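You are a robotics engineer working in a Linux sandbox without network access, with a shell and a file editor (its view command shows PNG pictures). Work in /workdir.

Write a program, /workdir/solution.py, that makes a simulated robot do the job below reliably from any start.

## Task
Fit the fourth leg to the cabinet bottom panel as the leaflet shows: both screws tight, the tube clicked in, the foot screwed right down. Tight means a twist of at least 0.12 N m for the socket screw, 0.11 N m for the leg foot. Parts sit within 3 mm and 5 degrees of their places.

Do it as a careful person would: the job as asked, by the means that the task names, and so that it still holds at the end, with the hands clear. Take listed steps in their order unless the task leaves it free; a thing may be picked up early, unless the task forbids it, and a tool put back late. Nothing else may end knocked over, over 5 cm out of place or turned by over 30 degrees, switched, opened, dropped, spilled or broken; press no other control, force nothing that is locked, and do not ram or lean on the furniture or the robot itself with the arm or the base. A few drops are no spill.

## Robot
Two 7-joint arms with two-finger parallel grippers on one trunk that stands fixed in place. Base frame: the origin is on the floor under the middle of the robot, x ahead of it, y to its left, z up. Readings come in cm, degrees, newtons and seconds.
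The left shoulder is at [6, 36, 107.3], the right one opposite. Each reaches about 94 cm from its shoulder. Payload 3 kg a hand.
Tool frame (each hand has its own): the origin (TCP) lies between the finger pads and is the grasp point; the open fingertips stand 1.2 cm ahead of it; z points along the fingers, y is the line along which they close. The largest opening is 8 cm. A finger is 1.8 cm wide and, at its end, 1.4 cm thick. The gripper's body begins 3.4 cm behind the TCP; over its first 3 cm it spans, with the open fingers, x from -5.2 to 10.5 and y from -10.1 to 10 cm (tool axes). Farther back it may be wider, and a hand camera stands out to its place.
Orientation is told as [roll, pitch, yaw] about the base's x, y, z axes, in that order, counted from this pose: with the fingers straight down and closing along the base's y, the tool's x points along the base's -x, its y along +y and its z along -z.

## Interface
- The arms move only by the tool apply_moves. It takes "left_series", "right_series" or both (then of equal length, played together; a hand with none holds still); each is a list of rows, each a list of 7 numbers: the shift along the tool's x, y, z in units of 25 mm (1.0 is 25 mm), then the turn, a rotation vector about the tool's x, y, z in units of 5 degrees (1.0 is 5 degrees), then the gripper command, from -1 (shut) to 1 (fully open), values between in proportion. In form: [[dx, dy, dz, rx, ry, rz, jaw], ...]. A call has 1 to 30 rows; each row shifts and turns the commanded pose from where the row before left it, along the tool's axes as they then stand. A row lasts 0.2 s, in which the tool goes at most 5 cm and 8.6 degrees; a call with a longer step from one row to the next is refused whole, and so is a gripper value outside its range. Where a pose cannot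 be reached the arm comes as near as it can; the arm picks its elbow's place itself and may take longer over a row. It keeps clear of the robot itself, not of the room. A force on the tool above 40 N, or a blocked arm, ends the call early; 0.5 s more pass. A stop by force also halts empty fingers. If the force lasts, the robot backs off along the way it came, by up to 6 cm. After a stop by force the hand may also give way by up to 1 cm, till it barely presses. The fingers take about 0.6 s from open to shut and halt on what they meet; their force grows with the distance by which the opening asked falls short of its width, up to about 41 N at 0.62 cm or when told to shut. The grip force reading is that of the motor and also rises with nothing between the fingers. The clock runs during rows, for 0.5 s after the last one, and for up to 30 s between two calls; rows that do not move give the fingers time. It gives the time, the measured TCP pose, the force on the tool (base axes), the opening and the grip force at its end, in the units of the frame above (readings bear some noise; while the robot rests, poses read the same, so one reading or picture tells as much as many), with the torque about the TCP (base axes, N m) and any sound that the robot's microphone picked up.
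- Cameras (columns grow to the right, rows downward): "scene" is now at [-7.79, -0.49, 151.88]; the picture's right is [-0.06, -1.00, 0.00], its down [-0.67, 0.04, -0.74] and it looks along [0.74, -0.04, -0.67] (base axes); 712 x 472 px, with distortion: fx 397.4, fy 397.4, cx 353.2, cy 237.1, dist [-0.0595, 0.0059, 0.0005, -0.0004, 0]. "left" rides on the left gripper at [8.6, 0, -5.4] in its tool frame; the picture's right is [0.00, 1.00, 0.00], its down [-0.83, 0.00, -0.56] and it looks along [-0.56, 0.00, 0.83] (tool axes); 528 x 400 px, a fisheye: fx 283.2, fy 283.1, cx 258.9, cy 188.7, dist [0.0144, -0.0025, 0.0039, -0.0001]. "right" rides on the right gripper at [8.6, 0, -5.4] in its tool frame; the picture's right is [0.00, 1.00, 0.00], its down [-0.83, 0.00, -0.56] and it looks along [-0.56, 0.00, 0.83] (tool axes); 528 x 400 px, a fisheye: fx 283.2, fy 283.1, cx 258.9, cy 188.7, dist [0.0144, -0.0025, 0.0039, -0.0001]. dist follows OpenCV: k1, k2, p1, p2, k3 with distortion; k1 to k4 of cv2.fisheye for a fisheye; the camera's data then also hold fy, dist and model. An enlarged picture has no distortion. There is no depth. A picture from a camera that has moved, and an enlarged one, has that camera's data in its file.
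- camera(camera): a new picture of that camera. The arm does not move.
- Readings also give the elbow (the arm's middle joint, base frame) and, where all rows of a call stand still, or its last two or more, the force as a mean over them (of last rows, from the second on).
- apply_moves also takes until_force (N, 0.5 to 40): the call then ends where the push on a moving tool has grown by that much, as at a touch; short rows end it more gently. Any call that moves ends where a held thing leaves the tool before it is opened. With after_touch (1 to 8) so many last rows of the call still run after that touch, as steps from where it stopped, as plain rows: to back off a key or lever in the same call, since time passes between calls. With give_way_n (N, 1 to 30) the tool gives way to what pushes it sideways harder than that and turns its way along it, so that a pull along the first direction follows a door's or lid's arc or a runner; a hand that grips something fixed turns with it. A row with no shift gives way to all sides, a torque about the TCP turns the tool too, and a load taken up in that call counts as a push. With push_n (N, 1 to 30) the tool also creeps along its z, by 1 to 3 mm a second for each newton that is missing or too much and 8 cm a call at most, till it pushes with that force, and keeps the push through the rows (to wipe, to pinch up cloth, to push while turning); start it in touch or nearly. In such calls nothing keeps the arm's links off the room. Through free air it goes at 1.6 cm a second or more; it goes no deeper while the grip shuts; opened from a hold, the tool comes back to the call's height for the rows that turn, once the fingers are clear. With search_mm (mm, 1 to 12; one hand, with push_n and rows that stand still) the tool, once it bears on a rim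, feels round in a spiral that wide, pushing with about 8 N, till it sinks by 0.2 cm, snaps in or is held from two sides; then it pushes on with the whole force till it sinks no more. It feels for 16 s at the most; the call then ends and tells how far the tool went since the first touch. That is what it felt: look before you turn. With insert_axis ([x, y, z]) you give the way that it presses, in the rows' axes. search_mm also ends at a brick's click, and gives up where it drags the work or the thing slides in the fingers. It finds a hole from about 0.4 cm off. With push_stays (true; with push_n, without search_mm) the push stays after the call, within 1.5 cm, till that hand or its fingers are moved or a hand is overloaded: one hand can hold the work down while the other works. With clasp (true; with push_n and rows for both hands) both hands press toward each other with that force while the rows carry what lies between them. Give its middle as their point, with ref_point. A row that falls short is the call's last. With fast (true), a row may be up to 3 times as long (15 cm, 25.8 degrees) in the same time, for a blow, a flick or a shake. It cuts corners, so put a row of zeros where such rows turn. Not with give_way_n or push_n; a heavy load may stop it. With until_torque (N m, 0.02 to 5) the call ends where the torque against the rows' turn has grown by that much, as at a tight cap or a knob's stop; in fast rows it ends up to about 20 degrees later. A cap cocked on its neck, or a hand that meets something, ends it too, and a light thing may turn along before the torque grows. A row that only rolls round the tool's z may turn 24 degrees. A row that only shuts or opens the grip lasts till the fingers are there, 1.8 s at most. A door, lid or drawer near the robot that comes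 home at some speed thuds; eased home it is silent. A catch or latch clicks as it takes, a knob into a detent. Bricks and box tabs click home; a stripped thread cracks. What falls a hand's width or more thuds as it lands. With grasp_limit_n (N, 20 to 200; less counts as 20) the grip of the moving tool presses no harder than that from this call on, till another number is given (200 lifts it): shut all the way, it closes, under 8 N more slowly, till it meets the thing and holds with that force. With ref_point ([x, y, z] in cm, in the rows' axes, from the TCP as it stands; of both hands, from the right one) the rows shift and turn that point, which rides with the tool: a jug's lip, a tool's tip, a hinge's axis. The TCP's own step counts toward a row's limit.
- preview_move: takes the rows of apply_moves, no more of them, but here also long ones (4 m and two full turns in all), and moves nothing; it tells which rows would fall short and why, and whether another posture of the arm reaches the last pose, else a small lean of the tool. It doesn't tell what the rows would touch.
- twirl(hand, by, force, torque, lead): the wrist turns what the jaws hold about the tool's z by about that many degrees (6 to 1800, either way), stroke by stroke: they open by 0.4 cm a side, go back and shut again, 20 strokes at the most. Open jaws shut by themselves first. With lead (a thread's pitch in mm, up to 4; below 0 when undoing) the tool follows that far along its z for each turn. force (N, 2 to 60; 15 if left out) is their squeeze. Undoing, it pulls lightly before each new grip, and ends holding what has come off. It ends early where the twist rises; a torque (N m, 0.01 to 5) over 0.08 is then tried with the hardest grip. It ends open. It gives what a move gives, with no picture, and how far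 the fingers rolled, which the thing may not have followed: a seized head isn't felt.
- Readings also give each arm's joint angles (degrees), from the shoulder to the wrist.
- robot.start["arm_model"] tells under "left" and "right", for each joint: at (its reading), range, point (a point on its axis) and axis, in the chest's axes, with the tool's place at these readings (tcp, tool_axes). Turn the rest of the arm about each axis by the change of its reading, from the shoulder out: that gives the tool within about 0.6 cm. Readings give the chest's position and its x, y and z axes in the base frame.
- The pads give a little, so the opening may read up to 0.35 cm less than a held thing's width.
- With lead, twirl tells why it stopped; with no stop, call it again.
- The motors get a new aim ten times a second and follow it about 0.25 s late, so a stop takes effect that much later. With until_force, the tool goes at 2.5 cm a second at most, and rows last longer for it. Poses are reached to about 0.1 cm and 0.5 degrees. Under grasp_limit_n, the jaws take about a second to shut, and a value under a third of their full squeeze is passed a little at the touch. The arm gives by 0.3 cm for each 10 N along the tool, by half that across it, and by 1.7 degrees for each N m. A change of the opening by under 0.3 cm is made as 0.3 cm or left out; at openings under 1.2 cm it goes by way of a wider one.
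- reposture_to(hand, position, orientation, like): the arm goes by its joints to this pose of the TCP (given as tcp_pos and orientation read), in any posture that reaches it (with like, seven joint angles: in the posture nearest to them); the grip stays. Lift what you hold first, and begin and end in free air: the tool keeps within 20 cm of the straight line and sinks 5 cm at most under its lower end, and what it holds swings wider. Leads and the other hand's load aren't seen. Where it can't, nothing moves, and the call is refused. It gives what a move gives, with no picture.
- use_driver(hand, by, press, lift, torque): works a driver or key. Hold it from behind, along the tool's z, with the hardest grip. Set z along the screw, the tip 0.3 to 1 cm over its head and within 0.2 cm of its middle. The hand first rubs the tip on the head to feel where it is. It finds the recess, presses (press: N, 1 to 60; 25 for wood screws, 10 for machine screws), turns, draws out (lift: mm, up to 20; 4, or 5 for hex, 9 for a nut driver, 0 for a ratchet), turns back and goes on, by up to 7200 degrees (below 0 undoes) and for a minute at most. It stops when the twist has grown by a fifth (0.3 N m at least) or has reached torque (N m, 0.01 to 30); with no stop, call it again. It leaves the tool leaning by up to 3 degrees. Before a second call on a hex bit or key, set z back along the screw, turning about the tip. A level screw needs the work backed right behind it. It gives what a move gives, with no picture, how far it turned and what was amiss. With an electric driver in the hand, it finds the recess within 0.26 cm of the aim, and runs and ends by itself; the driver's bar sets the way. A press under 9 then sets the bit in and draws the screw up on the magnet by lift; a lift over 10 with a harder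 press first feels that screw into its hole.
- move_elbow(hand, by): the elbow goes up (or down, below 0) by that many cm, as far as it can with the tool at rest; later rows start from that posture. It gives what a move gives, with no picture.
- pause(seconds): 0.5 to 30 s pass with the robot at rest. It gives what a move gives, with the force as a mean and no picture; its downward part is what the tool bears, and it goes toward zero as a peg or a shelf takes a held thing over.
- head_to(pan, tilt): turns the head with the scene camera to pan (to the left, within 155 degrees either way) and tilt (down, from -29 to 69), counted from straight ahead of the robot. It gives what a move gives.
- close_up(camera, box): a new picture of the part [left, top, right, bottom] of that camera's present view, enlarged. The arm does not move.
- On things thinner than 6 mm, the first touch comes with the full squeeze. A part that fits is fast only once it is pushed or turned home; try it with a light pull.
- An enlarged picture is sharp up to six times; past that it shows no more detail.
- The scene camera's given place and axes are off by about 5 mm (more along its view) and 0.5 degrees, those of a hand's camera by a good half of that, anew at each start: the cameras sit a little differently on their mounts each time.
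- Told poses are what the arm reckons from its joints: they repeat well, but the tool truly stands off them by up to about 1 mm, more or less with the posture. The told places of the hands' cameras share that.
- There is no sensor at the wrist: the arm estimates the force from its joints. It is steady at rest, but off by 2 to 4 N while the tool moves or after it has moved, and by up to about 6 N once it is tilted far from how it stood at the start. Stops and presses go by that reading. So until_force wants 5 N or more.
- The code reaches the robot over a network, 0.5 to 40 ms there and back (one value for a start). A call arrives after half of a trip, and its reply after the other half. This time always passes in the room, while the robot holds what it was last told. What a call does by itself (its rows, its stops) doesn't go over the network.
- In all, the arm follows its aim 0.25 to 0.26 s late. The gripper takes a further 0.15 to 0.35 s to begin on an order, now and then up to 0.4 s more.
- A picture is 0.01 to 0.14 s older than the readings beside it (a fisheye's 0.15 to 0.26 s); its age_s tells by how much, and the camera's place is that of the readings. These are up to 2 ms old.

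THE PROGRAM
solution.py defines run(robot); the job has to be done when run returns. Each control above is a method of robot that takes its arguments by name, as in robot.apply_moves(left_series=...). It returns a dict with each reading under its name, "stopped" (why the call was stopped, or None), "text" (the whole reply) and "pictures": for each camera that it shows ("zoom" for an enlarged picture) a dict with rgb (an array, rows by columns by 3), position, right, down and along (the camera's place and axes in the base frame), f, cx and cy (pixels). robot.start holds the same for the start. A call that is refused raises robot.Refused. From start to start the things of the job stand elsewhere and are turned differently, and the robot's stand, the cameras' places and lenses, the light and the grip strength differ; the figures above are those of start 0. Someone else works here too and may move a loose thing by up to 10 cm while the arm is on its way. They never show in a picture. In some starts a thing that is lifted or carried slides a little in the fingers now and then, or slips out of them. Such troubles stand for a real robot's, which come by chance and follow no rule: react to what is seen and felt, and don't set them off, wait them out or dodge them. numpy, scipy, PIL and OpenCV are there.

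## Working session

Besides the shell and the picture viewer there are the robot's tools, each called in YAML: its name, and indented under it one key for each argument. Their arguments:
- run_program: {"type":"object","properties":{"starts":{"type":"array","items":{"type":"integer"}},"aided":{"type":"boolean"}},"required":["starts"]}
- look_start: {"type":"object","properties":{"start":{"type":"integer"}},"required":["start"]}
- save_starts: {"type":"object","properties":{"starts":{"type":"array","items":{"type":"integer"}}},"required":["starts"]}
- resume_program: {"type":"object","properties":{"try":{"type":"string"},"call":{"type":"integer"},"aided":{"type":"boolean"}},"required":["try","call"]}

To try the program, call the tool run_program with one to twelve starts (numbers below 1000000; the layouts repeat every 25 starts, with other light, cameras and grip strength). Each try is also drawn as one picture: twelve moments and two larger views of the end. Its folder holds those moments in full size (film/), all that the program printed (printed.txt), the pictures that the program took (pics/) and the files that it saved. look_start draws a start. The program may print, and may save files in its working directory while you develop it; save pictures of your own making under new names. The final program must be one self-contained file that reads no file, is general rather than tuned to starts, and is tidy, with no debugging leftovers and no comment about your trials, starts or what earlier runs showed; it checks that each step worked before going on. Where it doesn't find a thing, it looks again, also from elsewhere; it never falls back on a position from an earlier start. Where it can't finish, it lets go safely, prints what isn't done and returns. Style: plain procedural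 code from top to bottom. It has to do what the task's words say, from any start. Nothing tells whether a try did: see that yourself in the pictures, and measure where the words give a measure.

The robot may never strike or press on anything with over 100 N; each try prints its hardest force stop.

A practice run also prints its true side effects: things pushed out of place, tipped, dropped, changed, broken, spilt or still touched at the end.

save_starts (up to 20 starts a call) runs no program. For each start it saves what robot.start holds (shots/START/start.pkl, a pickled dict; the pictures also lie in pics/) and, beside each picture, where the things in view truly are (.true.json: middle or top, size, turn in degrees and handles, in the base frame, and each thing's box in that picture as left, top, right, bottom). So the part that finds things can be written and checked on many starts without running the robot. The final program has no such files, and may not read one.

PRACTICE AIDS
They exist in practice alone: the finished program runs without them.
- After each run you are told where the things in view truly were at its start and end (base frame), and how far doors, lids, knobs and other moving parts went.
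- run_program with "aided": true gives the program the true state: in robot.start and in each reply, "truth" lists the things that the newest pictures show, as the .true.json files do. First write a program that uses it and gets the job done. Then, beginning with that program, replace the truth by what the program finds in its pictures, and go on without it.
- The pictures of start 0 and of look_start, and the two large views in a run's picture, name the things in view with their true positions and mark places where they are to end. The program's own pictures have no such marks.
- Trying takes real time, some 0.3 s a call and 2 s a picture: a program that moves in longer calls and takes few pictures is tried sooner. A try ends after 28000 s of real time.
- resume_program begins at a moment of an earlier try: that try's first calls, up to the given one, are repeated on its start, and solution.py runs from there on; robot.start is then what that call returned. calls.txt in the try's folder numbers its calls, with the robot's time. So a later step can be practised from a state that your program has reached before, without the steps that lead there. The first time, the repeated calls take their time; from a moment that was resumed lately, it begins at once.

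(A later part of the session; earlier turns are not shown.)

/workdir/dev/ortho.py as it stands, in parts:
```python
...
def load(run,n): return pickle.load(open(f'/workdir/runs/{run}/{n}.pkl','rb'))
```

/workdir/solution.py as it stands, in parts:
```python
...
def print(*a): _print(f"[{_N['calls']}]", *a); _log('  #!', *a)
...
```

View /workdir/my/a.png

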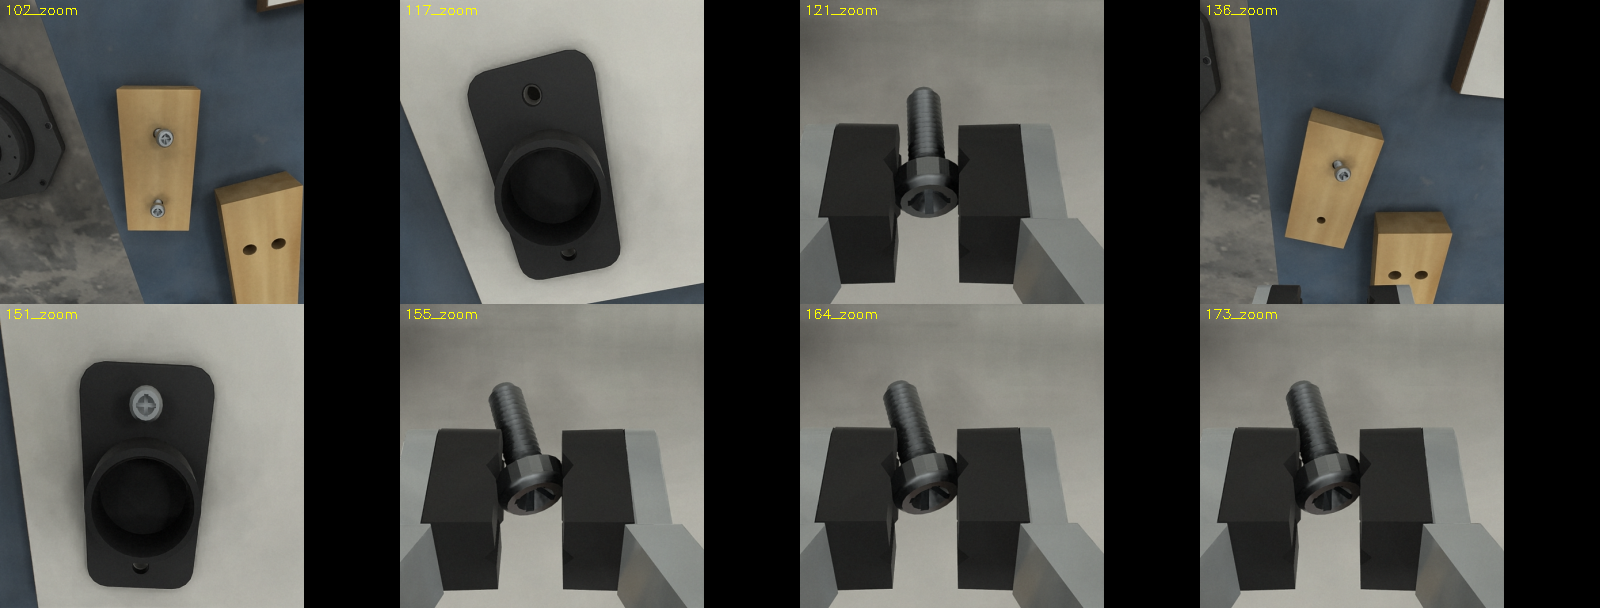

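```bash
cd /workdir && grep -o "use_driver[^)]*)" runs/*/solution.py | sort | uniq | cut -c1-200; ls shots | tr '\n' ' '; python3 - <<'E'
import json,glob
for d in sorted(glob.glob('/workdir/shots/*'),key=lambda s:int(s.split('/')[-1])):
    fs=glob.glob(d+'/**/*scene*.true.json',recursive=True)
    if not fs: continue
    t=json.load(open(fs[0])); t=t if isinstance(t,list) else t.get('things',t)
    print(d[-2:],[(x.get('tilt')) for x in t if 'socket screw' in x['name']],end='; ')
E
```

```text
runs/012_start6/solution.py:use_driver(hand='left',by=360,press=5,lift=20)
runs/012_start6/solution.py:use_driver(hand='left',by=3600,press=20,lift=15)
runs/015_start6/solution.py:use_driver(hand='left',by=3600,press=15,lift=4)
runs/016_start6/solution.py:use_driver(hand='left',by=3600,press=15,lift=4)
runs/023_start102/solution.py:use_driver', hand='left', by=3600, press=15, lift=4)
runs/023_start104/solution.py:use_driver', hand='left', by=3600, press=15, lift=4)
runs/023_start106/solution.py:use_driver', hand='left', by=3600, press=15, lift=4)
runs/023_start110/solution.py:use_driver', hand='left', by=3600, press=15, lift=4)
0 1 10 11 12 13 14 15 16 17 18 19 2 20 21 22 23 24 3 4 5 6 7 8 9 /0 [0, 0]; /1 [0, 0]; /2 [0, 0]; /3 [0, 0]; /4 [0, 0]; /5 [0, 0]; /6 [0, 0]; /7 [0, 0]; /8 [0, 0]; /9 [0, 0]; 10 []; 11 [0, 0]; 12 [0, 0]; 13 [0, 0]; 14 [0, 0]; 15 [0, 0]; 16 [0, 0]; 17 []; 18 [0, 0]; 19 [0, 0]; 20 [0, 0]; 21 [0, 0]; 22 [0, 0]; 23 [0, 0]; 24 [0, 0]; 
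```

```bash
cd /workdir && ls runs; python3 - <<'E'
import pickle
R=pickle.load(open('/workdir/runs/023_start106/replies.pkl','rb'))
for n,name,k,r,s in R:
    if 'truth' in r and r.get('pictures'):
        print(n,[(t['centre'],t.get('tilt')) for t in r['truth'] if t['name']=='socket screw'])
print(R[110][2], R[110][3]['stopped'], [ (a,b) for a,b in R[110][3].items() if 'left' in a or 'heard' in a])
E
```

```text
003_start0
004_start2
005_start2
006_start2
007_start2
008_start2
009_start2
010_start6
011_start6
012_start6
013_start6
014_start6
015_start6
016_start6
017_start6
018_start6
019_start6
020_start6
021_start25
021_start26
021_start27
021_start28
021_start29
021_start30
021_start31
021_start32
021_start33
021_start34
021_start35
021_start36
022_start37
022_start38
022_start39
022_start40
022_start41
022_start42
022_start43
022_start44
022_start45
022_start46
022_start47
022_start48
023_start102
023_start104
023_start106
023_start110
2 [([78.1, 0.7, 77.2], 0), ([77.1, -4.2, 77.2], 0)]
7 [([78.1, 0.7, 77.2], 0), ([77.1, -4.2, 77.2], 0)]
11 [([78.1, 0.7, 77.2], 0), ([77.1, -4.2, 77.2], 0)]
15 [([78.1, 0.7, 77.2], 0), ([77.1, -4.2, 77.2], 0)]
19 [([78.1, 0.7, 77.2], 0), ([77.1, -4.2, 77.2], 0)]
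23 [([78.1, 0.7, 77.2], 0), ([77.1, -4.2, 77.2], 0)]
27 [([78.1, 0.7, 77.2], 0), ([77.1, -4.2, 77.2], 0)]
31 [([78.1, 0.7, 77.2], 0), ([77.1, -4.2, 77.2], 0)]
35 [([78.1, 0.7, 77.2], 0), ([77.1, -4.2, 77.2], 0)]
48 [([78.1, 0.7, 77.2], 0), ([77.1, -4.2, 77.2], 0)]
52 [([78.1, 0.7, 77.2], 0), ([77.1, -4.2, 77.2], 0)]
65 [([78.1, 0.7, 77.2], 0), ([77.1, -4.2, 77.2], 0)]
69 [([78.1, 0.7, 77.2], 0), ([77.1, -4.2, 77.2], 0)]
87 [([60.9, 4.9, 77.3], 16), ([59.7, 0.1, 77.3], 1)]
100 [([60.9, 4.9, 77.3], 16), ([72.1, 12.3, 85.7], 5)]
104 [([60.9, 4.9, 77.3], 16), ([82.4, 30.1, 79.0], 5)]
117 [([60.9, 4.9, 77.3], 16), ([73.6, 19.4, 76.9], 0)]
130 [([73.0, 12.3, 85.6], 18), ([73.6, 19.4, 76.9], 0)]
134 [([82.5, 30.2, 78.9], 17), ([73.6, 19.4, 76.9], 0)]
138 [([73.2, 12.2, 85.6], 17), ([73.6, 19.4, 76.9], 0)]
142 [([82.4, 30.3, 79.0], 18), ([73.6, 19.4, 76.9], 0)]
146 [([73.3, 12.1, 85.6], 17), ([73.6, 19.4, 76.9], 0)]
150 [([82.5, 30.3, 78.9], 17), ([73.6, 19.4, 76.9], 0)]
154 [([73.3, 12.2, 85.6], 18), ([73.6, 19.4, 76.9], 0)]
158 [([82.4, 30.3, 78.9], 17), ([73.6, 19.4, 76.9], 0)]
{'left_series': [[4.147595804795401e-05, 0.002395206011294704, 0.055339974099746315, -0.00420167019356938, 0.0010668212420504237, -0.0031580516683747542, -1.0], [3.566658686651181e-05, 0.0023749252540824274, 0.05534085221049736, -0.00420167019356937, 0.0010668212420504152, -0.0031580516683748323, -1.0], [2.9862723793883104e-05, 0.00235464257610829, 0.05534172234407606, -0.004201670193569379, 0.0010668212420504226, -0.0031580516683748514, -1.0], [2.4064370087728548e-05, 0.002334357981823132, 0.05534258450028347, -0.004201670193569365, 0.0010668212420504217, -0.0031580516683748167, -1.0], [1.827152702418289e-05, 0.002314071475638002, 0.055343438678943355, -0.004201670193569365, 0.0010668212420504157, -0.003158051668374876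, -1.0], [1.2484195873696536e-05, 0.0022937830620264775, 0.05534428487984542, -0.004201670193569389, 0.0010668212420504317, -0.003158051668374834, -1.0], [6.702377899614476e-06, 0.002273492745422345, 0.05534512310283048, -0.004201670193569369, 0.0010668212420504176, -0.0031580516683748184, -1.0], [9.260743723871201e-07, 0.0022532005302764446, 0.05534595334769961, -0.0042016701935693734, 0.001066821242050424, -0.0031580516683748275, -1.0], [-4.844713446061633e-06, 0.0022329064210225625, 0.055346775614265195, -0.004201670193569379, 0.001066821242050413, -0.0031580516683748497, -1.0], [-1.0609984286702456e-05, 0.002212610422105854, 0.0553475899023681, -0.004201670193569384, 0.0010668212420504165, -0.0031580516683747646, -1.0]], 'until_force': 5} stopped in row 8 (left hand): the force on the tool passed its limit at 40 N (the readings are from after the stop); the commanded pose is now the measured one [('left_tcp_pos', [73.5, 19.53, 78.21]), ('left_orientation', [0.7, 0.4, -92.1]), ('left_force', [-2.9, 1.1, 1.4]), ('left_moment', [-0.09, -0.45, -0.01]), ('left_grip_width', 0.95), ('left_grip_force', 37.1), ('left_joint angles', [-2.4, 50.2, 18.9, 90.2, -22.2, 42.7, -65.7]), ('left_elbow', [35.42, 34.5, 121.49]), ("left joints allow a turn about the tool's z of", [160.0, -220.0]), ('stopped in row 8 (left hand)', 'the force on the tool passed its limit at 40 N (the readings are from after the stop); the commanded pose is now the measured one')]
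```

```bash
cd /workdir && tail -30 runs/012_start6/solution.py | cut -c1-220; cut -c1-420 runs/012_start6/printed.txt | tail -24
```

```text
def eul(R): return [float(x) for x in Rot.from_matrix(R@R0).as_euler('xyz',degrees=True)]
def repost(h,p,R,like=None):
    kw={} if like is None else {'like':[float(x) for x in like]}
    return note(S['robot'].reposture_to(hand=h,position=[float(x) for x in p],orientation=eul(R),**kw))
def keep(name,*a): pickle.dump(a,open(name+'.pkl','wb'))
def full(r): print({k:v for k,v in r.items() if k not in ('text','pictures','truth') and not k.startswith(('left_','right_','chest','head','left joints','right joints'))})
def push(h,n=2,**kw):
    r=note(S['robot'].apply_moves(**{h+'_series':[[0,0,0,0,0,0,S['jaw'][h]]]*n},**kw)); full(r); show(h); return r
def tell(*names):
    for n in names:
        for t in truth(n): print('   ',n,t['centre'],t.get('yaw'),t.get('tilt'),t.get('foot_top_z'))
def exact(h,p,R,**kw):
    go(h,p,R,**kw); go(h,p,R,step=.5)
def run(robot):
    init(robot); S['jaw']['left']=-1
    def tip():
        return np.array(truth('electric cross screwdriver shaft')[0]['pivot'])
    cam('left'); R=pose('left')[1]; t=R.T@(tip()-pose('left')[0]); print(t)
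    R=ori(-60)
    for k,(sc,hole) in enumerate((([61.4,5.6,78.3],[73.35,19.65,76.4]),([60.3,.8,78.3],[73.05,12.95,76.4]))):
        sc=np.array(sc); hole=np.array(hole)
        go('left',sc+[0,0,6]-R@t,R); exact('left',sc+[0,0,.7]-R@t,R); show('left')
        z=zoom('left',[215,80,303,146]); print(tip())
        r=note(robot.use_driver(hand='left',by=360,press=5,lift=20)); full(r); show('left')
        z=zoom('left',[215,70,303,136]); tell('socket screw'); print(tip())
        go('left',sc+[0,0,6]-R@t,R); go('left',hole+[0,0,8]-R@t,R); exact('left',hole+[0,0,2.5]-R@t,R); show('left')
        z=zoom('left',[200,60,318,149]); tell('socket screw'); print(tip())
        r=note(robot.use_driver(hand='left',by=3600,press=20,lift=15)); full(r); show('left')
        z=zoom('left',[200,60,318,149]); tell('socket screw','leg socket')
        go('left',hole+[0,0,8]-R@t,R)
STOPPED the bit has found no recess
{'stopped': 'the bit has found no recess', 'time_s': 267.8, 'turned': 0.0}
 left [73.34, 19.33, 94.25] [0.3, -0.2, -60.0] F [-0.1, -0.6, -4.4] M [-0.1, -0.11, -0.14] w 4.38 42.5 q [5.0, 33.0, 10.8, 91.3, -7.1, 56.0, -42.0]
    socket screw [61.5, 5.6, 77.3] -109.0 8 [76.1, 78.4]
    socket screw [60.3, 0.8, 77.2] 78.0 0 [76.2, 78.3]
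    leg socket [73.1, 16.3, 76.7] -92.0 0 [75.0, 78.5]
 left [60.37, 0.7, 98.82] [0.0, 0.0, -60.1] F [0.7, 0.6, -2.0] M [-0.21, -0.04, -0.01] w 4.3 39.0 q [17.7, 22.6, 17.2, 101.3, -7.8, 57.2, -22.1]
[57.4  3.  79.3]
STOPPED the bit has found no recess
{'stopped': 'the bit has found no recess', 'time_s': 366.8, 'turned': 0.0}
 left [57.86, 2.66, 93.92] [4.1, -8.9, -126.5] F [-0.6, -0.6, -2.6] M [-0.05, -0.13, -0.11] w 4.25 37.8 q [-0.1, 22.4, 32.8, 114.5, -3.9, 43.2, -93.1]
    socket screw [61.9, 5.5, 77.2] -106.0 0 [76.2, 78.3]
    socket screw [61.0, 0.6, 77.2] 81.0 0 [76.2, 78.3]
[58.4  2.8 74.1]
 left [73.19, 12.8, 98.67] [-0.1, 0.1, -59.9] F [0.0, 0.3, -2.7] M [-0.28, -0.27, -0.03] w 4.25 37.4 q [7.0, 34.3, 15.6, 83.0, -9.6, 64.2, -35.6]
    socket screw [61.9, 5.5, 77.2] -106.0 0 [76.2, 78.3]
    socket screw [61.0, 0.6, 77.2] 81.0 0 [76.2, 78.3]
[70.5 15.4 79.2]
STOPPED the bit has found no recess
{'stopped': 'the bit has found no recess', 'time_s': 448.9, 'turned': 0.0}
 left [70.71, 14.8, 96.01] [2.6, -9.3, -60.2] F [0.4, -0.7, -2.2] M [0.04, 0.05, -0.09] w 4.22 36.9 q [1.3, 26.4, 17.9, 102.7, -4.9, 43.5, -39.8]
    socket screw [61.9, 5.5, 77.2] -106.0 0 [76.2, 78.3]
    socket screw [61.0, 0.6, 77.2] 81.0 0 [76.2, 78.3]
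    leg socket [66.3, 16.9, 77.6] -106.0 0 [75.9, 79.4]
```

```bash
cd /workdir && for r in 013 014 015 016; do echo == $r; tail -14 runs/${r}_start6/solution.py | cut -c1-200; cut -c1-260 runs/${r}_start6/printed.txt | tail -16; done
```

```text
== 013
    sc=np.array([61.4,5.6,78.3])
    go('left',sc+[0,0,6]-R@t,R); exact('left',sc+[0,0,.7]-R@t,R); show('left')
    pp,RR=look_pose([50,-4,82],sc,[-.6,.8,0]); print(pp,eul(RR))
    repost('right',pp,RR,ik('right',pp,RR,S['right_joint angles'])); show('right')
    pic=cam('right')
    def see(tag):
        zoom_at('right',pic,sc,33); print(tag,tip(),S['time_s']); tell('socket screw'); show('left')
    see('above')
    r=note(robot.apply_moves(left_series=[[0,0,.02,0,0,0,-1]]*22,until_force=5)); full(r); see('touch')
    go('left',pose('left')[0]+[0,0,1.5],R,step=.3); see('lift')
    exact('left',sc+[0,0,.3]-R@t,R)
    push('left',5,push_n=5); see('push')
    r=note(robot.apply_moves(left_series=[[0,0,0,0,0,1,-1]]*9,push_n=5)); full(r); see('roll')
    go('left',pose('left')[0]+[0,0,1.5],step=.3); see('lift')
 left [61.45, 5.52, 99.21] [-0.1, 0.1, -59.9] F [-1.1, 1.2, 1.6] M [-0.27, -0.22, -0.22] w 4.4 44.8 q [15.3, 19.5, 14.9, 104.9, -5.8, 56.4, -27.3]
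{'stopped': None, 'time_s': 95.7}
 left [61.48, 5.41, 97.91] [0.3, -0.1, -60.1] F [0.0, 0.8, 4.6] M [-0.15, -0.02, 0.01] w 4.42 44.4 q [15.5, 20.4, 14.7, 105.8, -6.5, 54.4, -27.1]
push (array([61.5,  5.6, 78.1]), -18.4) 95.7
    socket screw [61.5, 5.6, 77.2] 64.0 4 [76.2, 78.3]
    socket screw [60.3, 0.8, 77.2] 78.0 0 [76.2, 78.3]
 left [61.48, 5.41, 97.91] [0.3, -0.1, -60.1] F [0.0, 0.8, 4.6] M [-0.15, -0.02, 0.01] w 4.42 44.4 q [15.5, 20.4, 14.7, 105.8, -6.5, 54.4, -27.1]
{'stopped': None, 'time_s': 98.1}
roll (array([61.5,  5.7, 78. ]), -398.0) 98.1
    socket screw [61.5, 5.7, 77.2] 35.0 2 [76.2, 78.3]
    socket screw [60.3, 0.8, 77.2] 78.0 0 [76.2, 78.3]
 left [61.47, 5.46, 97.81] [-0.1, 0.1, -104.9] F [-1.7, -0.4, 7.4] M [0.09, 0.2, 0.04] w 4.4 44.9 q [9.8, 21.3, 21.0, 105.4, -9.2, 55.1, -70.2]
lift (array([61.5,  5.7, 79.1]), -484.0) 99.6
    socket screw [61.5, 5.7, 77.2] -52.0 0 [76.2, 78.3]
    socket screw [60.3, 0.8, 77.2] 78.0 0 [76.2, 78.3]
 left [61.5, 5.48, 98.95] [-0.2, 0.0, -104.9] F [0.1, -0.5, 0.6] M [0.06, -0.11, -0.07] w 4.4 45.1 q [9.6, 20.5, 21.2, 104.8, -8.7, 56.5, -70.5]
== 014
    go('right',D+[-.8,0,89.2],R,step=2); show('right')
    jaw('right',0); show('right')
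    g=pose('right')
    go('right',g[0]+[0,0,9],R,step=1.5); show('right')
    go('right',[70,-2,100],ori(40,62)); show('right')
    c=pose('right')[0]+rot([0,0,1],40)@[.8,0,0]
    S['jaw']['left']=1;jaw('left',8)
    repost('left',c+[0,0,16],ori(-140)); show('left')
    go('left',c+[0,0,5.2],ori(-140),step=2); show('left')
    jaw('left',0); jaw('right',8); show('left')
    go('right',pose('right')[0]+rot([0,0,1],40)@[-8,0,0]); show('right')
    go('right',[55,-40,104],ori(0))
    cam('left'); tell('electric cross screwdriver','socket screw'); print(truth('electric cross screwdriver shaft'))
    print(robot.log,time.time()-T)
  File "solution.py", line 134, in run
    repost('left',c+[0,0,16],ori(-140)); show('left')
    ~~~~~~^^^^^^^^^^^^^^^^^^^^^^^^^^^^^
  File "solution.py", line 90, in repost
    return note(S['robot'].reposture_to(hand=h,position=[float(x) for x in p],orientation=eul(R),**kw))
                ~~~~~~~~~~~~~~~~~~~~~~~^^^^^^^^^^^^^^^^^^^^^^^^^^^^^^^^^^^^^^^^^^^^^^^^^^^^^^^^^^^^^^^
  File "solution.py", line 105, in f
    t=time.time(); t0=S.get('time_s',0); r=getattr(s.r,n)(**k); s.log.append((n[:5],round(r.get('time_s',t0)-t0,1),round(time.time()-t,1))); return r
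                                           ~~~~~~~~~~~~~~^^^^^
           ~~~~~~~~~~~~^^
Refused: it found no way there; nothing moved
== 015
    t=pose('left')[0]-truth('leg tube')[0]['centre']; print(t)
    exact('left',H+t+[0.1,.1,78.5+3.75+.4],ori(-90)); show('left')
    push('left',push_n=25,search_mm=5); cam('left'); tell('leg tube','leg socket')
    jaw('left',6); go('left',H+[0,0,95],ori(-90))
    F=np.array([60,-18.1,77.9]); R=ori(-90+4); R=ori(4)
    go('right',[58,-30,100],ori(0)); S['jaw']['left']=.7
    go('left',F+[0,0,15],R); go('left',F,R,step=2); jaw('left',0); show('left')
    go('left',F+[0,0,15],R); go('left',H+[0,0,91],R); cam('left'); tell('leg foot','leg tube')
    t=pose('left')[0]-truth('leg foot')[0]['centre']; print(t)
    exact('left',H+t+[0.1,.1,84+2.05+.4],R); show('left')
    push('left',push_n=8,search_mm=5); cam('left'); tell('leg foot','leg tube')
    for i in range(2):
        r=note(robot.twirl(hand='left',by=1800,force=20,torque=.3,lead=3)); full(r); show('left'); cam('left'); tell('leg foot','leg tube')
        if r['stopped'] and 'twist' in r['stopped']: break
 right [69.13, 9.96, 102.96] [-0.3, -61.9, 35.2] F [1.8, 4.9, -2.7] M [0.07, 0.16, 0.01] w 4.2 44.7 q [44.0, 34.5, -11.4, 105.4, -8.8, -21.6, 13.6]
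 left [69.81, 10.41, 113.41] [0.1, 0.1, -145.0] F [0.7, -0.1, 1.0] M [-0.02, -0.03, -0.12] w 7.95 0.0 q [-1.3, 27.6, 31.5, 75.0, -14.2, 81.1, -115.6]
 left [69.68, 10.4, 108.19] [0.1, 0.1, -144.9] F [-0.5, -1.0, 0.3] M [0.09, -0.15, -0.03] w 7.95 0.0 q [-2.2, 27.8, 31.0, 82.5, -14.5, 73.6, -114.9]
 left [69.75, 10.41, 108.12] [-0.1, -0.3, -144.8] F [-1.4, 0.4, 1.0] M [-0.1, -0.17, -0.07] w 4.2 45.1 q [-2.1, 28.2, 31.0, 81.9, -14.4, 74.2, -114.9]
 right [64.15, 6.57, 103.0] [0.1, -61.9, 34.8] F [2.0, 5.1, -0.4] M [0.25, 0.17, -0.16] w 8.0 0.0 q [47.9, 26.6, -14.4, 119.7, -6.3, -27.8, 11.3]
[ 0.16745287 -0.09156428 19.68958292]
 left [72.74, 12.94, 98.15] [0.3, 0.2, 179.7] F [-0.4, -1.2, 0.5] M [-0.09, -0.01, -0.07] w 4.2 44.3 q [-6.7, 37.0, 33.4, 84.9, -21.3, 64.1, -149.7]
(array([73. , 12.9, 78.4]), -0.0)
STOPPED the twist has grown
{'stopped': 'the twist has grown', 'time_s': 139.3, 'heard': 'click', 'turned': 0.0}
 left [72.78, 13.12, 96.21] [0.6, 0.2, -178.6] F [-0.4, -0.2, -4.3] M [-0.1, -0.08, -0.02] w 4.2 44.5 q [-6.6, 38.0, 32.7, 86.1, -21.6, 61.9, -148.0]
    socket screw [73.6, 19.3, 76.8] 108.0 41 [75.5, 78.0]
    socket screw [73.0, 13.0, 75.7] 134.0 0 [74.7, 76.8]
    leg socket [73.1, 16.3, 76.7] -92.0 0 [75.0, 78.5]
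(array([73. , 13. , 76.5]), -2122.6)
[('apply', 1.4, 3.0), ('repos', 3.5, 7.5), ('apply', 1.1, 3.3), ('apply', 1.8, 6.2), ('apply', 1.2, 3.0), ('apply', 0.9, 2.1), ('apply', 2.4, 6.2), ('camer', 0.0, 2.6), ('apply', 2.4, 5.9), ('apply', 0.7, 2.0), ('apply', 0.7, 1.7), ('close', 0.0, 2.3), ('use_d
== 016
    t=pose('left')[0]-truth('leg tube')[0]['centre']; print(t)
    exact('left',H+t+[0.1,.1,78.5+3.75+.4],ori(-90)); show('left')
    push('left',push_n=25,search_mm=5); cam('left'); tell('leg tube','leg socket')
    jaw('left',6); go('left',H+[0,0,95],ori(-90))
    F=np.array([60,-18.1,77.9]); R=ori(-90+4); R=ori(4)
    go('right',[58,-30,100],ori(0)); S['jaw']['left']=.7
    go('left',F+[0,0,15],R); go('left',F,R,step=2); jaw('left',0); show('left')
    go('left',F+[0,0,15],R); go('left',H+[0,0,91],R); cam('left'); tell('leg foot','leg tube')
    t=pose('left')[0]-truth('leg foot')[0]['centre']; print(t)
    exact('left',H+t+[0.1,.1,84+2.05+.4],R); show('left')
    push('left',push_n=8,search_mm=5); cam('left'); tell('leg foot','leg tube')
    for i in range(2):
        r=note(robot.twirl(hand='left',by=1800,force=20,torque=.3,lead=3)); full(r); show('left'); cam('left'); tell('leg foot','leg tube')
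        if r['stopped'] and 'twist' in r['stopped']: break
left hand out of reach, approached as far as the arm can row 2 (row 2: the arm would meet the other arm; short by 1.9 cm and 1.0 degrees)
 left [61.0, -15.63, 91.26] [-0.1, -0.1, -3.1] F [-0.2, -0.1, 1.4] M [0.04, -0.17, 0.02] w 0.0 31.7 q [37.0, 47.6, 9.1, 70.7, -7.6, 62.1, 43.6]
left hand out of reach, approached as far as the arm can row 1 (row 1: the arm would meet the other arm; short by 3.1 cm and 7.0 degrees)
    leg tube [72.8, 16.4, 80.1] -89.0 180 [76.4, 83.9]
Traceback (most recent call last):
  File "solution.py", line 111, in run
    else: tube(robot)
          ~~~~^^^^^^^
  File "solution.py", line 157, in tube
    t=pose('left')[0]-truth('leg foot')[0]['centre']; print(t)
                      ~~~~~~~~~~~~~~~~~^^^
IndexError: list index out of range
```

```bash
cd /workdir && grep -l "passed its limit" runs/*/printed.txt runs/*/log.txt; for r in 014 017 018 019 020; do echo == $r; awk '/^def run/,0' runs/${r}_start6/solution.py | head -24 | cut -c1-200; cut -c1-200 runs/${r}_start6/printed.txt | head -24; done
```

```text
runs/023_start106/log.txt
== 014
def run(robot):
    robot=Timed(robot); T=time.time()
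    init(robot)
    go('right',[55,-30,100],ori(0))
    for k,(sc,hole) in enumerate((([61.4,5.6,78.3],[73.35,19.6,76.4]),([60.3,.8,78.3],[73.05,13.0,76.4]))):
        sc=np.array(sc); hole=np.array(hole); R=ori(-92.5)
        S['jaw']['left']=-.4
        go('left',sc+[0,-.1,12],R); exact('left',sc+[0,-.1,2.5],R); go('left',sc+[0,-.1,.3],R,step=1); jaw('left',0); show('left')
        go('left',sc+[0,-.1,3],R,step=1); go('left',sc+[0,0,9],R)
        z=zoom('left',[200,260,318,349]); tell('socket screw'); show('left')
        go('left',hole+[0,0,11],R); exact('left',hole+[0,0,2.9],R); show('left')
        z=zoom('left',[200,240,318,329]); tell('socket screw')
        r=note(robot.apply_moves(left_series=[[0,0,.04,0,0,0,-1]]*15,until_force=5)); full(r); show('left')
        z=zoom('left',[200,240,318,329]); tell('socket screw')
        jaw('left',2.2); go('left',hole+[0,0,8],R,step=2)
        z=zoom('left',[200,160,318,249]); tell('socket screw')
    go('left',[55,35,104],ori(0))
    D=np.array([89.5,-9,0]); R=ori(0,62)
    go('right',[74,-12,102],ori(0,45)); show('right')
    go('right',D+[-8,0,94],R); show('right')
    go('right',D+[-.8,0,89.2],R,step=2); show('right')
    jaw('right',0); show('right')
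    g=pose('right')
    go('right',g[0]+[0,0,9],R,step=1.5); show('right')
 left [61.39, 5.49, 78.63] [-0.3, 0.0, -92.5] F [-0.6, -2.3, 0.6] M [0.08, -0.04, -0.15] w 0.95 44.5 q [12.4, 40.7, 16.8, 106.6, -18.6, 35.7, -51.8]
    socket screw [61.3, 5.7, 85.9] 77.0 1 [84.8, 86.9]
    socket screw [60.3, 0.8, 77.2] 78.0 0 [76.2, 78.3]
 left [61.33, 5.57, 87.28] [0.0, -0.2, -92.5] F [0.7, -1.2, 0.6] M [0.15, 0.0, -0.04] w 0.95 45.1 q [9.7, 30.7, 20.3, 108.7, -14.8, 43.0, -54.2]
 left [73.36, 19.68, 79.3] [0.0, -0.1, -92.4] F [0.0, -1.1, 0.4] M [-0.02, -0.06, -0.08] w 0.95 45.4 q [0.8, 48.0, 14.9, 90.8, -16.1, 43.3, -69.6]
    socket screw [73.4, 19.8, 77.9] 77.0 1 [76.8, 79.0]
    socket screw [60.3, 0.8, 77.2] 78.0 0 [76.2, 78.3]
STOPPED stopped in row 6 (left hand): the force on the tool changed by as much as was asked; the commanded pose now lies on the row's line, as far along as the tool got
{'stopped': "stopped in row 6 (left hand): the force on the tool changed by as much as was asked; the commanded pose now lies on the row's line, as far along as the tool got", 'time_s': 64.1, 'stopped
 left [73.36, 19.61, 78.83] [-0.1, -0.1, -92.4] F [1.1, -0.2, 1.6] M [-0.05, 0.08, -0.02] w 0.95 45.3 q [0.9, 48.6, 14.9, 90.6, -16.2, 43.0, -69.6]
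    socket screw [73.4, 19.8, 77.5] 77.0 1 [76.4, 78.5]
    socket screw [60.3, 0.8, 77.2] 78.0 0 [76.2, 78.3]
    socket screw [73.6, 19.3, 76.8] 108.0 40 [75.5, 78.0]
    socket screw [60.3, 0.8, 77.2] 78.0 0 [76.2, 78.3]
 left [60.33, 0.72, 78.66] [0.3, 0.1, -92.6] F [0.2, -1.1, 0.0] M [-0.03, -0.04, 0.02] w 0.95 45.3 q [16.7, 42.6, 17.1, 103.1, -19.7, 37.1, -47.2]
    socket screw [73.6, 19.3, 76.8] 108.0 40 [75.5, 78.0]
    socket screw [60.3, 0.9, 85.9] 78.0 1 [84.9, 87.0]
 left [60.35, 0.84, 87.34] [-0.2, 0.0, -92.5] F [-0.2, -0.6, 0.3] M [-0.01, -0.02, -0.15] w 0.95 44.8 q [13.9, 33.2, 20.8, 104.6, -15.7, 45.3, -49.9]
 left [73.0, 13.0, 79.25] [-0.4, -0.1, -92.3] F [-0.5, 0.0, 1.0] M [0.05, -0.14, 0.06] w 0.95 45.3 q [6.0, 50.9, 15.8, 85.6, -16.8, 46.2, -64.2]
    socket screw [73.6, 19.3, 76.8] 108.0 40 [75.5, 78.0]
    socket screw [73.0, 13.0, 77.8] 78.0 2 [76.8, 78.9]
STOPPED stopped in row 11 (left hand): the force on the tool changed by as much as was asked; the commanded pose now lies on the row's line, as far along as the tool got
{'stopped': "stopped in row 11 (left hand): the force on the tool changed by as much as was asked; the commanded pose now lies on the row's line, as far along as the tool got", 'time_s': 81.0, 'stoppe
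 left [72.99, 13.01, 78.3] [-0.4, 0.0, -92.3] F [0.2, 0.0, 0.7] M [-0.01, -0.11, 0.02] w 0.95 45.7 q [6.2, 51.9, 15.5, 85.3, -17.0, 45.5, -64.1]
== 017
def run(robot):
    robot=Timed(robot); T=time.time()
    init(robot); S['jaw']['right']=.5; show('left')
    go('right',[55,-50,102],ori(0))
    H=np.array([73.1,16.3,0])
    r=go('left',pose('left')[0]-[0,0,3],step=.4,until_force=8); full(r); show('left')
    cam('left'); tell('leg tube','leg socket')
    r=note(robot.apply_moves(left_series=[[0,0,.04,0,0,0,-1]]*14,until_force=28)); full(r); show('left')
    cam('left'); tell('leg tube','leg socket')
    jaw('left',7); go('left',H+[0,0,95],ori(-90))
    F=np.array([60,-18.1,77.9]); R=ori(4)
    go('left',F+[0,0,15],R); go('left',F,R,step=2); jaw('left',0); show('left')
    go('left',F+[0,0,15],R); go('left',H+[0,0,91],R); cam('left'); tell('leg foot','leg tube')
    t=pose('left')[0]-truth('leg foot')[0]['centre']; print(t)
    H[:2]=truth('leg tube')[0]['centre'][:2]
    exact('left',H+t+[0,0,84+2.05+.4],R); show('left')
    r=go('left',pose('left')[0]-[0,0,2],step=.2,until_force=6); full(r); show('left')
    cam('left'); tell('leg foot','leg tube')
    for i in range(2):
        r=note(robot.twirl(hand='left',by=1800,force=20,torque=.3,lead=3)); full(r); show('left'); cam('left'); tell('leg foot','leg tube')
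        if r['stopped'] and 'twist' in r['stopped']: break
    print(robot.log)
 left [73.3, 16.27, 84.88] [-0.2, -0.1, -89.8] F [1.4, -1.4, 0.0] M [-0.04, 0.11, -0.14] w 3.3 45.0 q [26.0, 42.9, -11.7, 89.6, 10.8, 48.7, -79.6]
STOPPED stopped in row 8 (left hand): the force on the tool changed by as much as was asked; the commanded pose now lies on the row's line, as far along as the tool got
{'stopped': "stopped in row 8 (left hand): the force on the tool changed by as much as was asked; the commanded pose now lies on the row's line, as far along as the tool got", 'time_s': 73.8, 'stopped
 left [73.35, 16.2, 82.45] [-0.2, -0.1, -89.7] F [0.5, -0.5, 2.6] M [-0.06, 0.1, 0.0] w 3.3 44.4 q [25.4, 45.4, -10.9, 89.1, 10.9, 46.7, -79.5]
    leg tube [73.3, 16.3, 80.2] -90.0 179 [76.4, 84.0]
    leg socket [73.2, 16.3, 76.7] -92.0 0 [75.0, 78.5]
{'stopped': None, 'time_s': 77.2}
 left [73.33, 16.19, 82.43] [0.2, 0.1, -89.7] F [-8.5, 0.0, 25.2] M [0.16, 0.08, 0.02] w 3.3 45.0 q [25.5, 45.4, -10.9, 89.3, 10.6, 46.1, -79.3]
    leg tube [73.3, 16.3, 80.2] -90.0 179 [76.4, 83.9]
    leg socket [73.2, 16.3, 76.7] -93.0 0 [75.0, 78.5]
 left [59.98, -18.08, 77.93] [-0.2, 0.2, 3.6] F [-1.1, 0.0, 0.6] M [-0.03, -0.22, -0.02] w 5.05 44.7 q [56.1, 63.9, -17.7, 63.6, 19.8, 55.3, 40.2]
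    leg foot [73.0, 16.2, 89.3] -93.0 1 [87.2, 91.3]
    leg tube [73.2, 16.3, 80.1] -90.0 180 [76.4, 83.9]
[0.04 0.   1.85]
 left [73.23, 16.24, 88.2] [0.3, 0.3, 4.0] F [-0.3, -0.5, 0.3] M [-0.07, 0.1, -0.09] w 5.05 44.8 q [37.8, 42.6, -26.5, 89.0, 21.7, 54.0, 8.4]
STOPPED stopped in row 5 (left hand): the force on the tool changed by as much as was asked; the commanded pose now lies on the row's line, as far along as the tool got
{'stopped': "stopped in row 5 (left hand): the force on the tool changed by as much as was asked; the commanded pose now lies on the row's line, as far along as the tool got", 'time_s': 94.3, 'stopped
 left [73.26, 16.25, 87.81] [0.2, 0.3, 4.1] F [-0.5, -1.5, 2.2] M [-0.01, -0.04, -0.03] w 5.05 44.6 q [37.5, 42.9, -26.2, 89.0, 21.8, 53.6, 8.3]
    leg foot [73.3, 16.3, 85.9] -93.0 0 [83.9, 88.0]
    leg tube [73.2, 16.3, 80.1] -90.0 180 [76.4, 83.9]
{'stopped': None, 'time_s': 160.3, 'fingers rolled': 1130.0, 'strokes': 7}
 left [73.39, 16.37, 87.88] [-0.5, 0.0, 133.1] F [0.0, -0.2, 0.7] M [0.07, 0.06, -0.05] w 6.5 0.1 q [-11.6, 45.6, 35.1, 88.8, -30.6, 55.1, -193.8]
    leg foot [73.3, 16.4, 85.9] -145.0 0 [83.9, 88.0]
    leg tube [73.2, 16.3, 80.1] -92.0 180 [76.4, 83.9]
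== 018
def run(robot):
    robot=Timed(robot); T=time.time()
    init(robot)
    C=np.array([81.3,-19.5,75.9]); H=np.array([73.15,16.3,0])
    az=-73.; a=rot([0,0,1],az)@[1,0,0]
    R=ori(az-180,-20); P=C-2.3*a; S['jaw']['right']=.25
    go('right',[70,-20,98],ori(0))
    go('right',P+[0,0,22]+[-4,0,0],R) ; go('right',P+[0,0,8],R); show('right')
    go('right',P,R,step=2); jaw('right',0); show('right')
    g=pose('right'); al=g[1].T@a
    go('right',P+[0,0,8],R); go('right',P+[-10,0,18],R);  go('right',P+[-15,0,18],ori(0,-20));
    R=ori(-90,-55); P=np.array([62,2,92.])
    go('right',P,R); show('right'); g=pose('right'); a2=g[1]@al; print(a2)
    top=g[0]+a2*6.05+g[1][:,2]*.2
    RL=ori(-90,55); S['jaw']['left']=.5
    go('left',top+a2*5,RL); show('left'); p=cam('left'); tell('leg tube'); zoom_at('left',p,top,50)
    go('left',top-a2*1.7,RL,step=2); jaw('left',0); jaw('right',6); show('left')
    go('right',g[0]-g[1][:,2]*6)
    go('right',[55,-50,102],ori(0))
    go('left',H+[0,0,92],ori(-90)); cam('left'); tell('leg tube'); show('left')
    t=pose('left')[0]-truth('leg tube')[0]['centre']; print(t)
    exact('left',H+t+[0,0,78.5+3.75+.4],ori(-90)); show('left')
    r=go('left',pose('left')[0]-[0,0,3],step=.4,until_force=8); full(r); show('left')
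    cam('left'); tell('leg tube','leg socket')
 right [80.66, -17.25, 83.94] [-0.1, 20.0, 106.9] F [-0.9, -0.5, 1.2] M [0.06, -0.12, -0.1] w 4.95 0.0 q [29.4, 59.6, -18.4, 63.7, -4.9, 59.0, -84.6]
 right [81.24, -17.09, 77.69] [-4.7, 18.2, 105.4] F [-4.4, -1.0, 30.0] M [0.75, -0.72, -0.26] w 2.85 42.2 q [27.9, 64.8, -16.7, 64.4, -4.5, 48.8, -82.2]
 right [62.1, 2.03, 92.0] [0.2, 55.0, -90.1] F [1.8, 2.1, -0.6] M [0.13, 0.21, 0.43] w 2.83 41.4 q [42.6, 30.4, -19.0, 108.5, 87.9, 55.0, 53.4]
[2.47467193e-04 8.01438938e-01 5.98076557e-01]
 left [61.97, 10.98, 98.5] [0.2, -55.2, -90.3] F [-3.0, -1.5, 1.6] M [0.02, -0.09, 0.32] w 6.05 0.1 q [4.2, 16.3, 9.1, 118.3, 68.6, 56.3, -124.3]
    leg tube [62.3, 5.3, 91.8] -102.0 54 [88.1, 95.4]
STOPPED stopped in row 1 (right hand): the held thing left the tool; the commanded pose is now the measured one
 left [62.11, 5.77, 94.44] [-0.2, -54.7, -89.6] F [-2.5, -0.9, 1.9] M [0.0, -0.16, 0.37] w 0.0 34.6 q [7.7, 22.7, 11.9, 115.4, 72.0, 49.6, -125.5]
    leg tube [37.7, -16.6, 1.7] 114.0 90 [-0.7, 4.0]
 left [73.15, 16.32, 92.04] [0.0, -0.4, -89.9] F [-0.4, -0.1, 1.2] M [-0.09, -0.2, -0.05] w 0.0 34.4 q [25.9, 36.1, -11.8, 89.8, 8.9, 54.8, -78.6]
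[35.45 32.92 90.34]
left hand out of reach, approached as far as the arm can row 6 (row 6: the arm is stretched; short by 1.4 cm and 0.0 degrees)
left hand out of reach, approached as far as the arm can row 1 (row 1: the arm is stretched; short by 0.3 cm and 0.0 degrees)
left hand out of reach, approached as far as the arm can row 1 (row 1: the arm is stretched; short by 0.3 cm and 0.0 degrees)
left hand out of reach, approached as far as the arm can row 1 (row 1: the arm is stretched; short by 0.4 cm and 0.0 degrees)
left hand out of reach, approached as far as the arm can row 1 (row 1: the arm is stretched; short by 0.4 cm and 0.0 degrees)
left hand out of reach, approached as far as the arm can row 1 (row 1: the arm is stretched; short by 0.4 cm and 0.0 degrees)
 left [81.37, 24.38, 111.88] [0.3, 0.1, -89.9] F [-0.9, -0.1, -0.3] M [-0.15, -0.18, -0.05] w 0.0 34.3 q [11.1, 56.1, -8.5, 24.7, 7.0, 99.1, -82.4]
{'stopped': None, 'time_s': 87.3}
 left [81.31, 24.35, 108.95] [0.3, 0.1, -89.9] F [0.1, 1.1, 1.0] M [-0.21, -0.01, 0.02] w 0.0 34.8 q [13.0, 46.7, -8.7, 46.0, 6.2, 87.4, -83.1]
    leg tube [37.7, -16.6, 1.7] 114.0 90 [-0.7, 4.0]
    leg socket [73.2, 16.3, 76.7] -92.0 0 [75.0, 78.5]
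{'stopped': None, 'time_s': 90.7}
 left [81.31, 24.34, 107.56] [0.3, 0.1, -89.9] F [-0.5, 0.0, 1.1] M [-0.08, -0.08, -0.03] w 0.0 34.9 q [13.2, 45.8, -8.6, 49.7, 6.1, 84.6, -83.2]
== 019
def run(robot):
    robot=Timed(robot); T=time.time()
    init(robot)
    C=np.array([81.3,-19.5,75.9]); H=np.array([73.15,16.3,0])
    az=107.; a=rot([0,0,1],az)@[1,0,0]
    R=ori(az-180,-20); P=C-2.3*a; S['jaw']['right']=.25
    go('right',P+[0,0,12],R)
    go('right',P,R,step=2); jaw('right',0); show('right')
    C=np.array([72,-40,75.9]); go('right',P+[0,0,12],R); go('right',C+[0,0,12],R)
    R2=ori(107,-20); go('right',C+[0,0,12],ori(10,-20)); go('right',C+2.3*a+[0,0,6],R2); go('right',C+2.3*a+[0,0,.05],R2,step=2); jaw('right',5)
    go('right',C+[0,0,12],R2); go('right',C+[0,0,12],ori(10,-20)); go('right',C+[0,0,10],R); cam('right'); tell('leg tube')
    C[:2]=truth('leg tube')[0]['centre'][:2]; P=C-2.3*a
    go('right',P+[0,0,5],R); go('right',P,R,step=2); jaw('right',0); show('right')
    g=pose('right'); al=g[1].T@a
    go('right',P+[0,0,16],R)
    R=ori(-90,-55); P=np.array([62,2,92.])
    go('right',P,R); show('right'); g=pose('right'); a2=g[1]@al; print(a2)
    top=g[0]+a2*6.05+g[1][:,2]*.2
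    RL=ori(-90,55); S['jaw']['left']=.5
    go('left',top+a2*5,RL); show('left'); p=cam('left'); tell('leg tube'); zoom_at('left',p,top,50)
    go('left',top-a2*1.7,RL,step=2); jaw('left',0); jaw('right',6); show('left')
    go('right',g[0]-g[1][:,2]*6)
    go('right',[55,-50,102],ori(0))
    go('left',H+[0,0,92],ori(-90)); cam('left'); tell('leg tube'); show('left')
 right [81.92, -21.76, 75.88] [-0.3, 19.9, -73.1] F [0.0, 1.5, -0.7] M [-0.11, 0.2, 0.02] w 3.27 44.8 q [17.3, 75.0, -23.6, 46.9, 45.8, 70.2, 62.9]
    leg tube [71.6, -39.9, 75.7] -164.0 90 [73.7, 77.6]
 right [72.24, -42.05, 75.99] [0.0, 19.9, -72.8] F [-0.2, 1.5, -0.1] M [-0.18, 0.13, 0.15] w 3.2 44.6 q [13.5, 55.7, -28.6, 86.0, 48.8, 62.0, 35.9]
 right [61.93, 1.9, 92.04] [0.2, 55.0, -89.7] F [1.4, 1.5, -0.8] M [0.08, 0.4, 0.21] w 3.2 44.7 q [38.1, 29.5, -13.9, 108.8, 85.7, 53.3, 53.3]
[3.94990058e-04 8.18146336e-01 5.75009927e-01]
 left [61.88, 11.07, 98.32] [0.2, -55.1, -90.4] F [-2.2, -0.9, 1.6] M [0.05, -0.03, 0.22] w 6.05 0.1 q [4.1, 16.4, 9.0, 118.5, 68.4, 56.3, -124.4]
    leg tube [61.9, 4.0, 93.0] -109.0 55 [89.3, 96.8]
 left [61.9, 5.67, 94.35] [-0.3, -54.6, -89.8] F [-3.5, -1.2, 1.5] M [0.04, -0.19, 0.35] w 3.23 44.9 q [7.9, 22.6, 11.9, 115.6, 72.0, 49.5, -125.6]
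    leg tube [73.1, 16.4, 89.8] -101.0 1 [86.0, 93.5]
 left [73.07, 16.32, 91.95] [-0.2, -0.2, -89.8] F [0.1, -0.5, 0.4] M [-0.05, -0.1, -0.11] w 3.23 45.3 q [25.9, 36.2, -11.8, 89.8, 8.8, 55.0, -78.5]
[-0.03 -0.08  2.15]
 left [73.14, 16.24, 84.82] [0.1, -0.1, -89.9] F [0.0, 0.0, 2.7] M [-0.19, -0.1, -0.13] w 3.23 45.3 q [26.2, 42.5, -11.7, 90.5, 10.8, 48.0, -79.7]
STOPPED stopped in row 8 (left hand): the force on the tool changed by as much as was asked; the commanded pose now lies on the row's line, as far along as the tool got
{'stopped': "stopped in row 8 (left hand): the force on the tool changed by as much as was asked; the commanded pose now lies on the row's line, as far along as the tool got", 'time_s': 96.8, 'stopped
 left [73.12, 16.25, 82.45] [0.1, -0.1, -89.9] F [-0.5, -0.7, 2.1] M [-0.06, -0.15, -0.14] w 3.23 45.1 q [25.7, 44.9, -11.0, 90.1, 10.9, 45.9, -79.7]
    leg tube [73.1, 16.3, 80.3] -102.0 1 [76.5, 84.1]
    leg socket [73.1, 16.3, 76.7] -93.0 0 [75.0, 78.5]
{'stopped': None, 'time_s': 100.2, 'heard': 'snap'}
 left [73.19, 16.19, 82.35] [0.1, 0.1, -90.3] F [-6.1, -0.1, 24.3] M [0.21, 0.22, -0.07] w 3.23 45.0 q [25.5, 45.3, -10.9, 89.6, 10.6, 46.1, -79.8]
    leg tube [73.2, 16.3, 80.2] -102.0 0 [76.4, 83.9]
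    leg socket [73.2, 16.3, 76.7] -93.0 0 [75.0, 78.5]
 left [59.87, -18.22, 77.96] [-0.2, 0.3, 3.8] F [1.2, -0.1, 0.8] M [-0.18, 0.2, -0.04] w 5.05 44.9 q [56.3, 63.9, -17.8, 63.5, 20.0, 55.4, 40.4]
    leg foot [73.3, 16.2, 89.0] -94.0 1 [86.9, 91.1]
    leg tube [73.2, 16.3, 80.2] -102.0 0 [76.4, 83.9]
== 020
def run(robot):
    robot=Timed(robot); init(robot)
    r=note(robot.twirl(hand='left',by=1080,force=20,torque=.22,lead=3)); full(r); show('left'); cam('left'); tell('leg foot','leg tube','leg socket')
    r=note(robot.twirl(hand='left',by=60,force=30,torque=.22,lead=3)); full(r); show('left'); cam('left'); tell('leg foot','leg tube','leg socket')
    print(r['text'])
    print(robot.log)
STOPPED the twist at the wrist rose to the torque asked for
{'stopped': 'the twist at the wrist rose to the torque asked for', 'time_s': 222.0, 'fingers rolled': 728.0, 'strokes': 6}
 left [73.11, 16.22, 86.3] [-0.3, 0.5, -133.2] F [-1.4, -0.5, -0.5] M [-0.05, -0.21, -0.2] w 6.53 0.1 q [-1.2, 42.9, 21.6, 89.9, -19.5, 51.0, -105.6]
    leg foot [73.1, 16.3, 84.2] -96.0 0 [82.1, 86.2]
    leg tube [73.1, 16.3, 80.2] -104.0 0 [76.4, 83.9]
    leg socket [73.1, 16.3, 76.7] -95.0 0 [75.0, 78.5]
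STOPPED the twist at the wrist rose to the torque asked for
{'stopped': 'the twist at the wrist rose to the torque asked for', 'time_s': 234.6, 'fingers rolled': 2.0, 'strokes': 2}
 left [73.16, 16.27, 86.29] [-0.2, 0.6, -139.0] F [-0.2, -0.1, 1.5] M [-0.01, -0.18, 0.06] w 6.47 0.0 q [-2.1, 43.1, 22.6, 90.0, -20.6, 50.8, -110.9]
    leg foot [73.1, 16.3, 84.2] -95.0 0 [82.1, 86.2]
    leg tube [73.1, 16.3, 80.2] -103.0 0 [76.4, 83.9]
    leg socket [73.1, 16.3, 76.7] -94.0 0 [75.0, 78.5]
time_s: 234.6
left_tcp_pos: [73.16, 16.27, 86.29]
left_orientation: [-0.2, 0.6, -139.0]
left_force: [-0.2, -0.1, 1.5]
left_mean force: [-0.08, -0.21, 1.29]
left_moment: [-0.01, -0.18, 0.06]
left_grip_width: 6.47
left_grip_force: 0.0
left_joint angles: [-2.1, 43.1, 22.6, 90.0, -20.6, 50.8, -110.9]
left_elbow: [33.21, 33.82, 125.2]
right_tcp_pos: [55.04, -50.0, 102.03]
right_orientation: [0.0, 0.1, 0.0]
```

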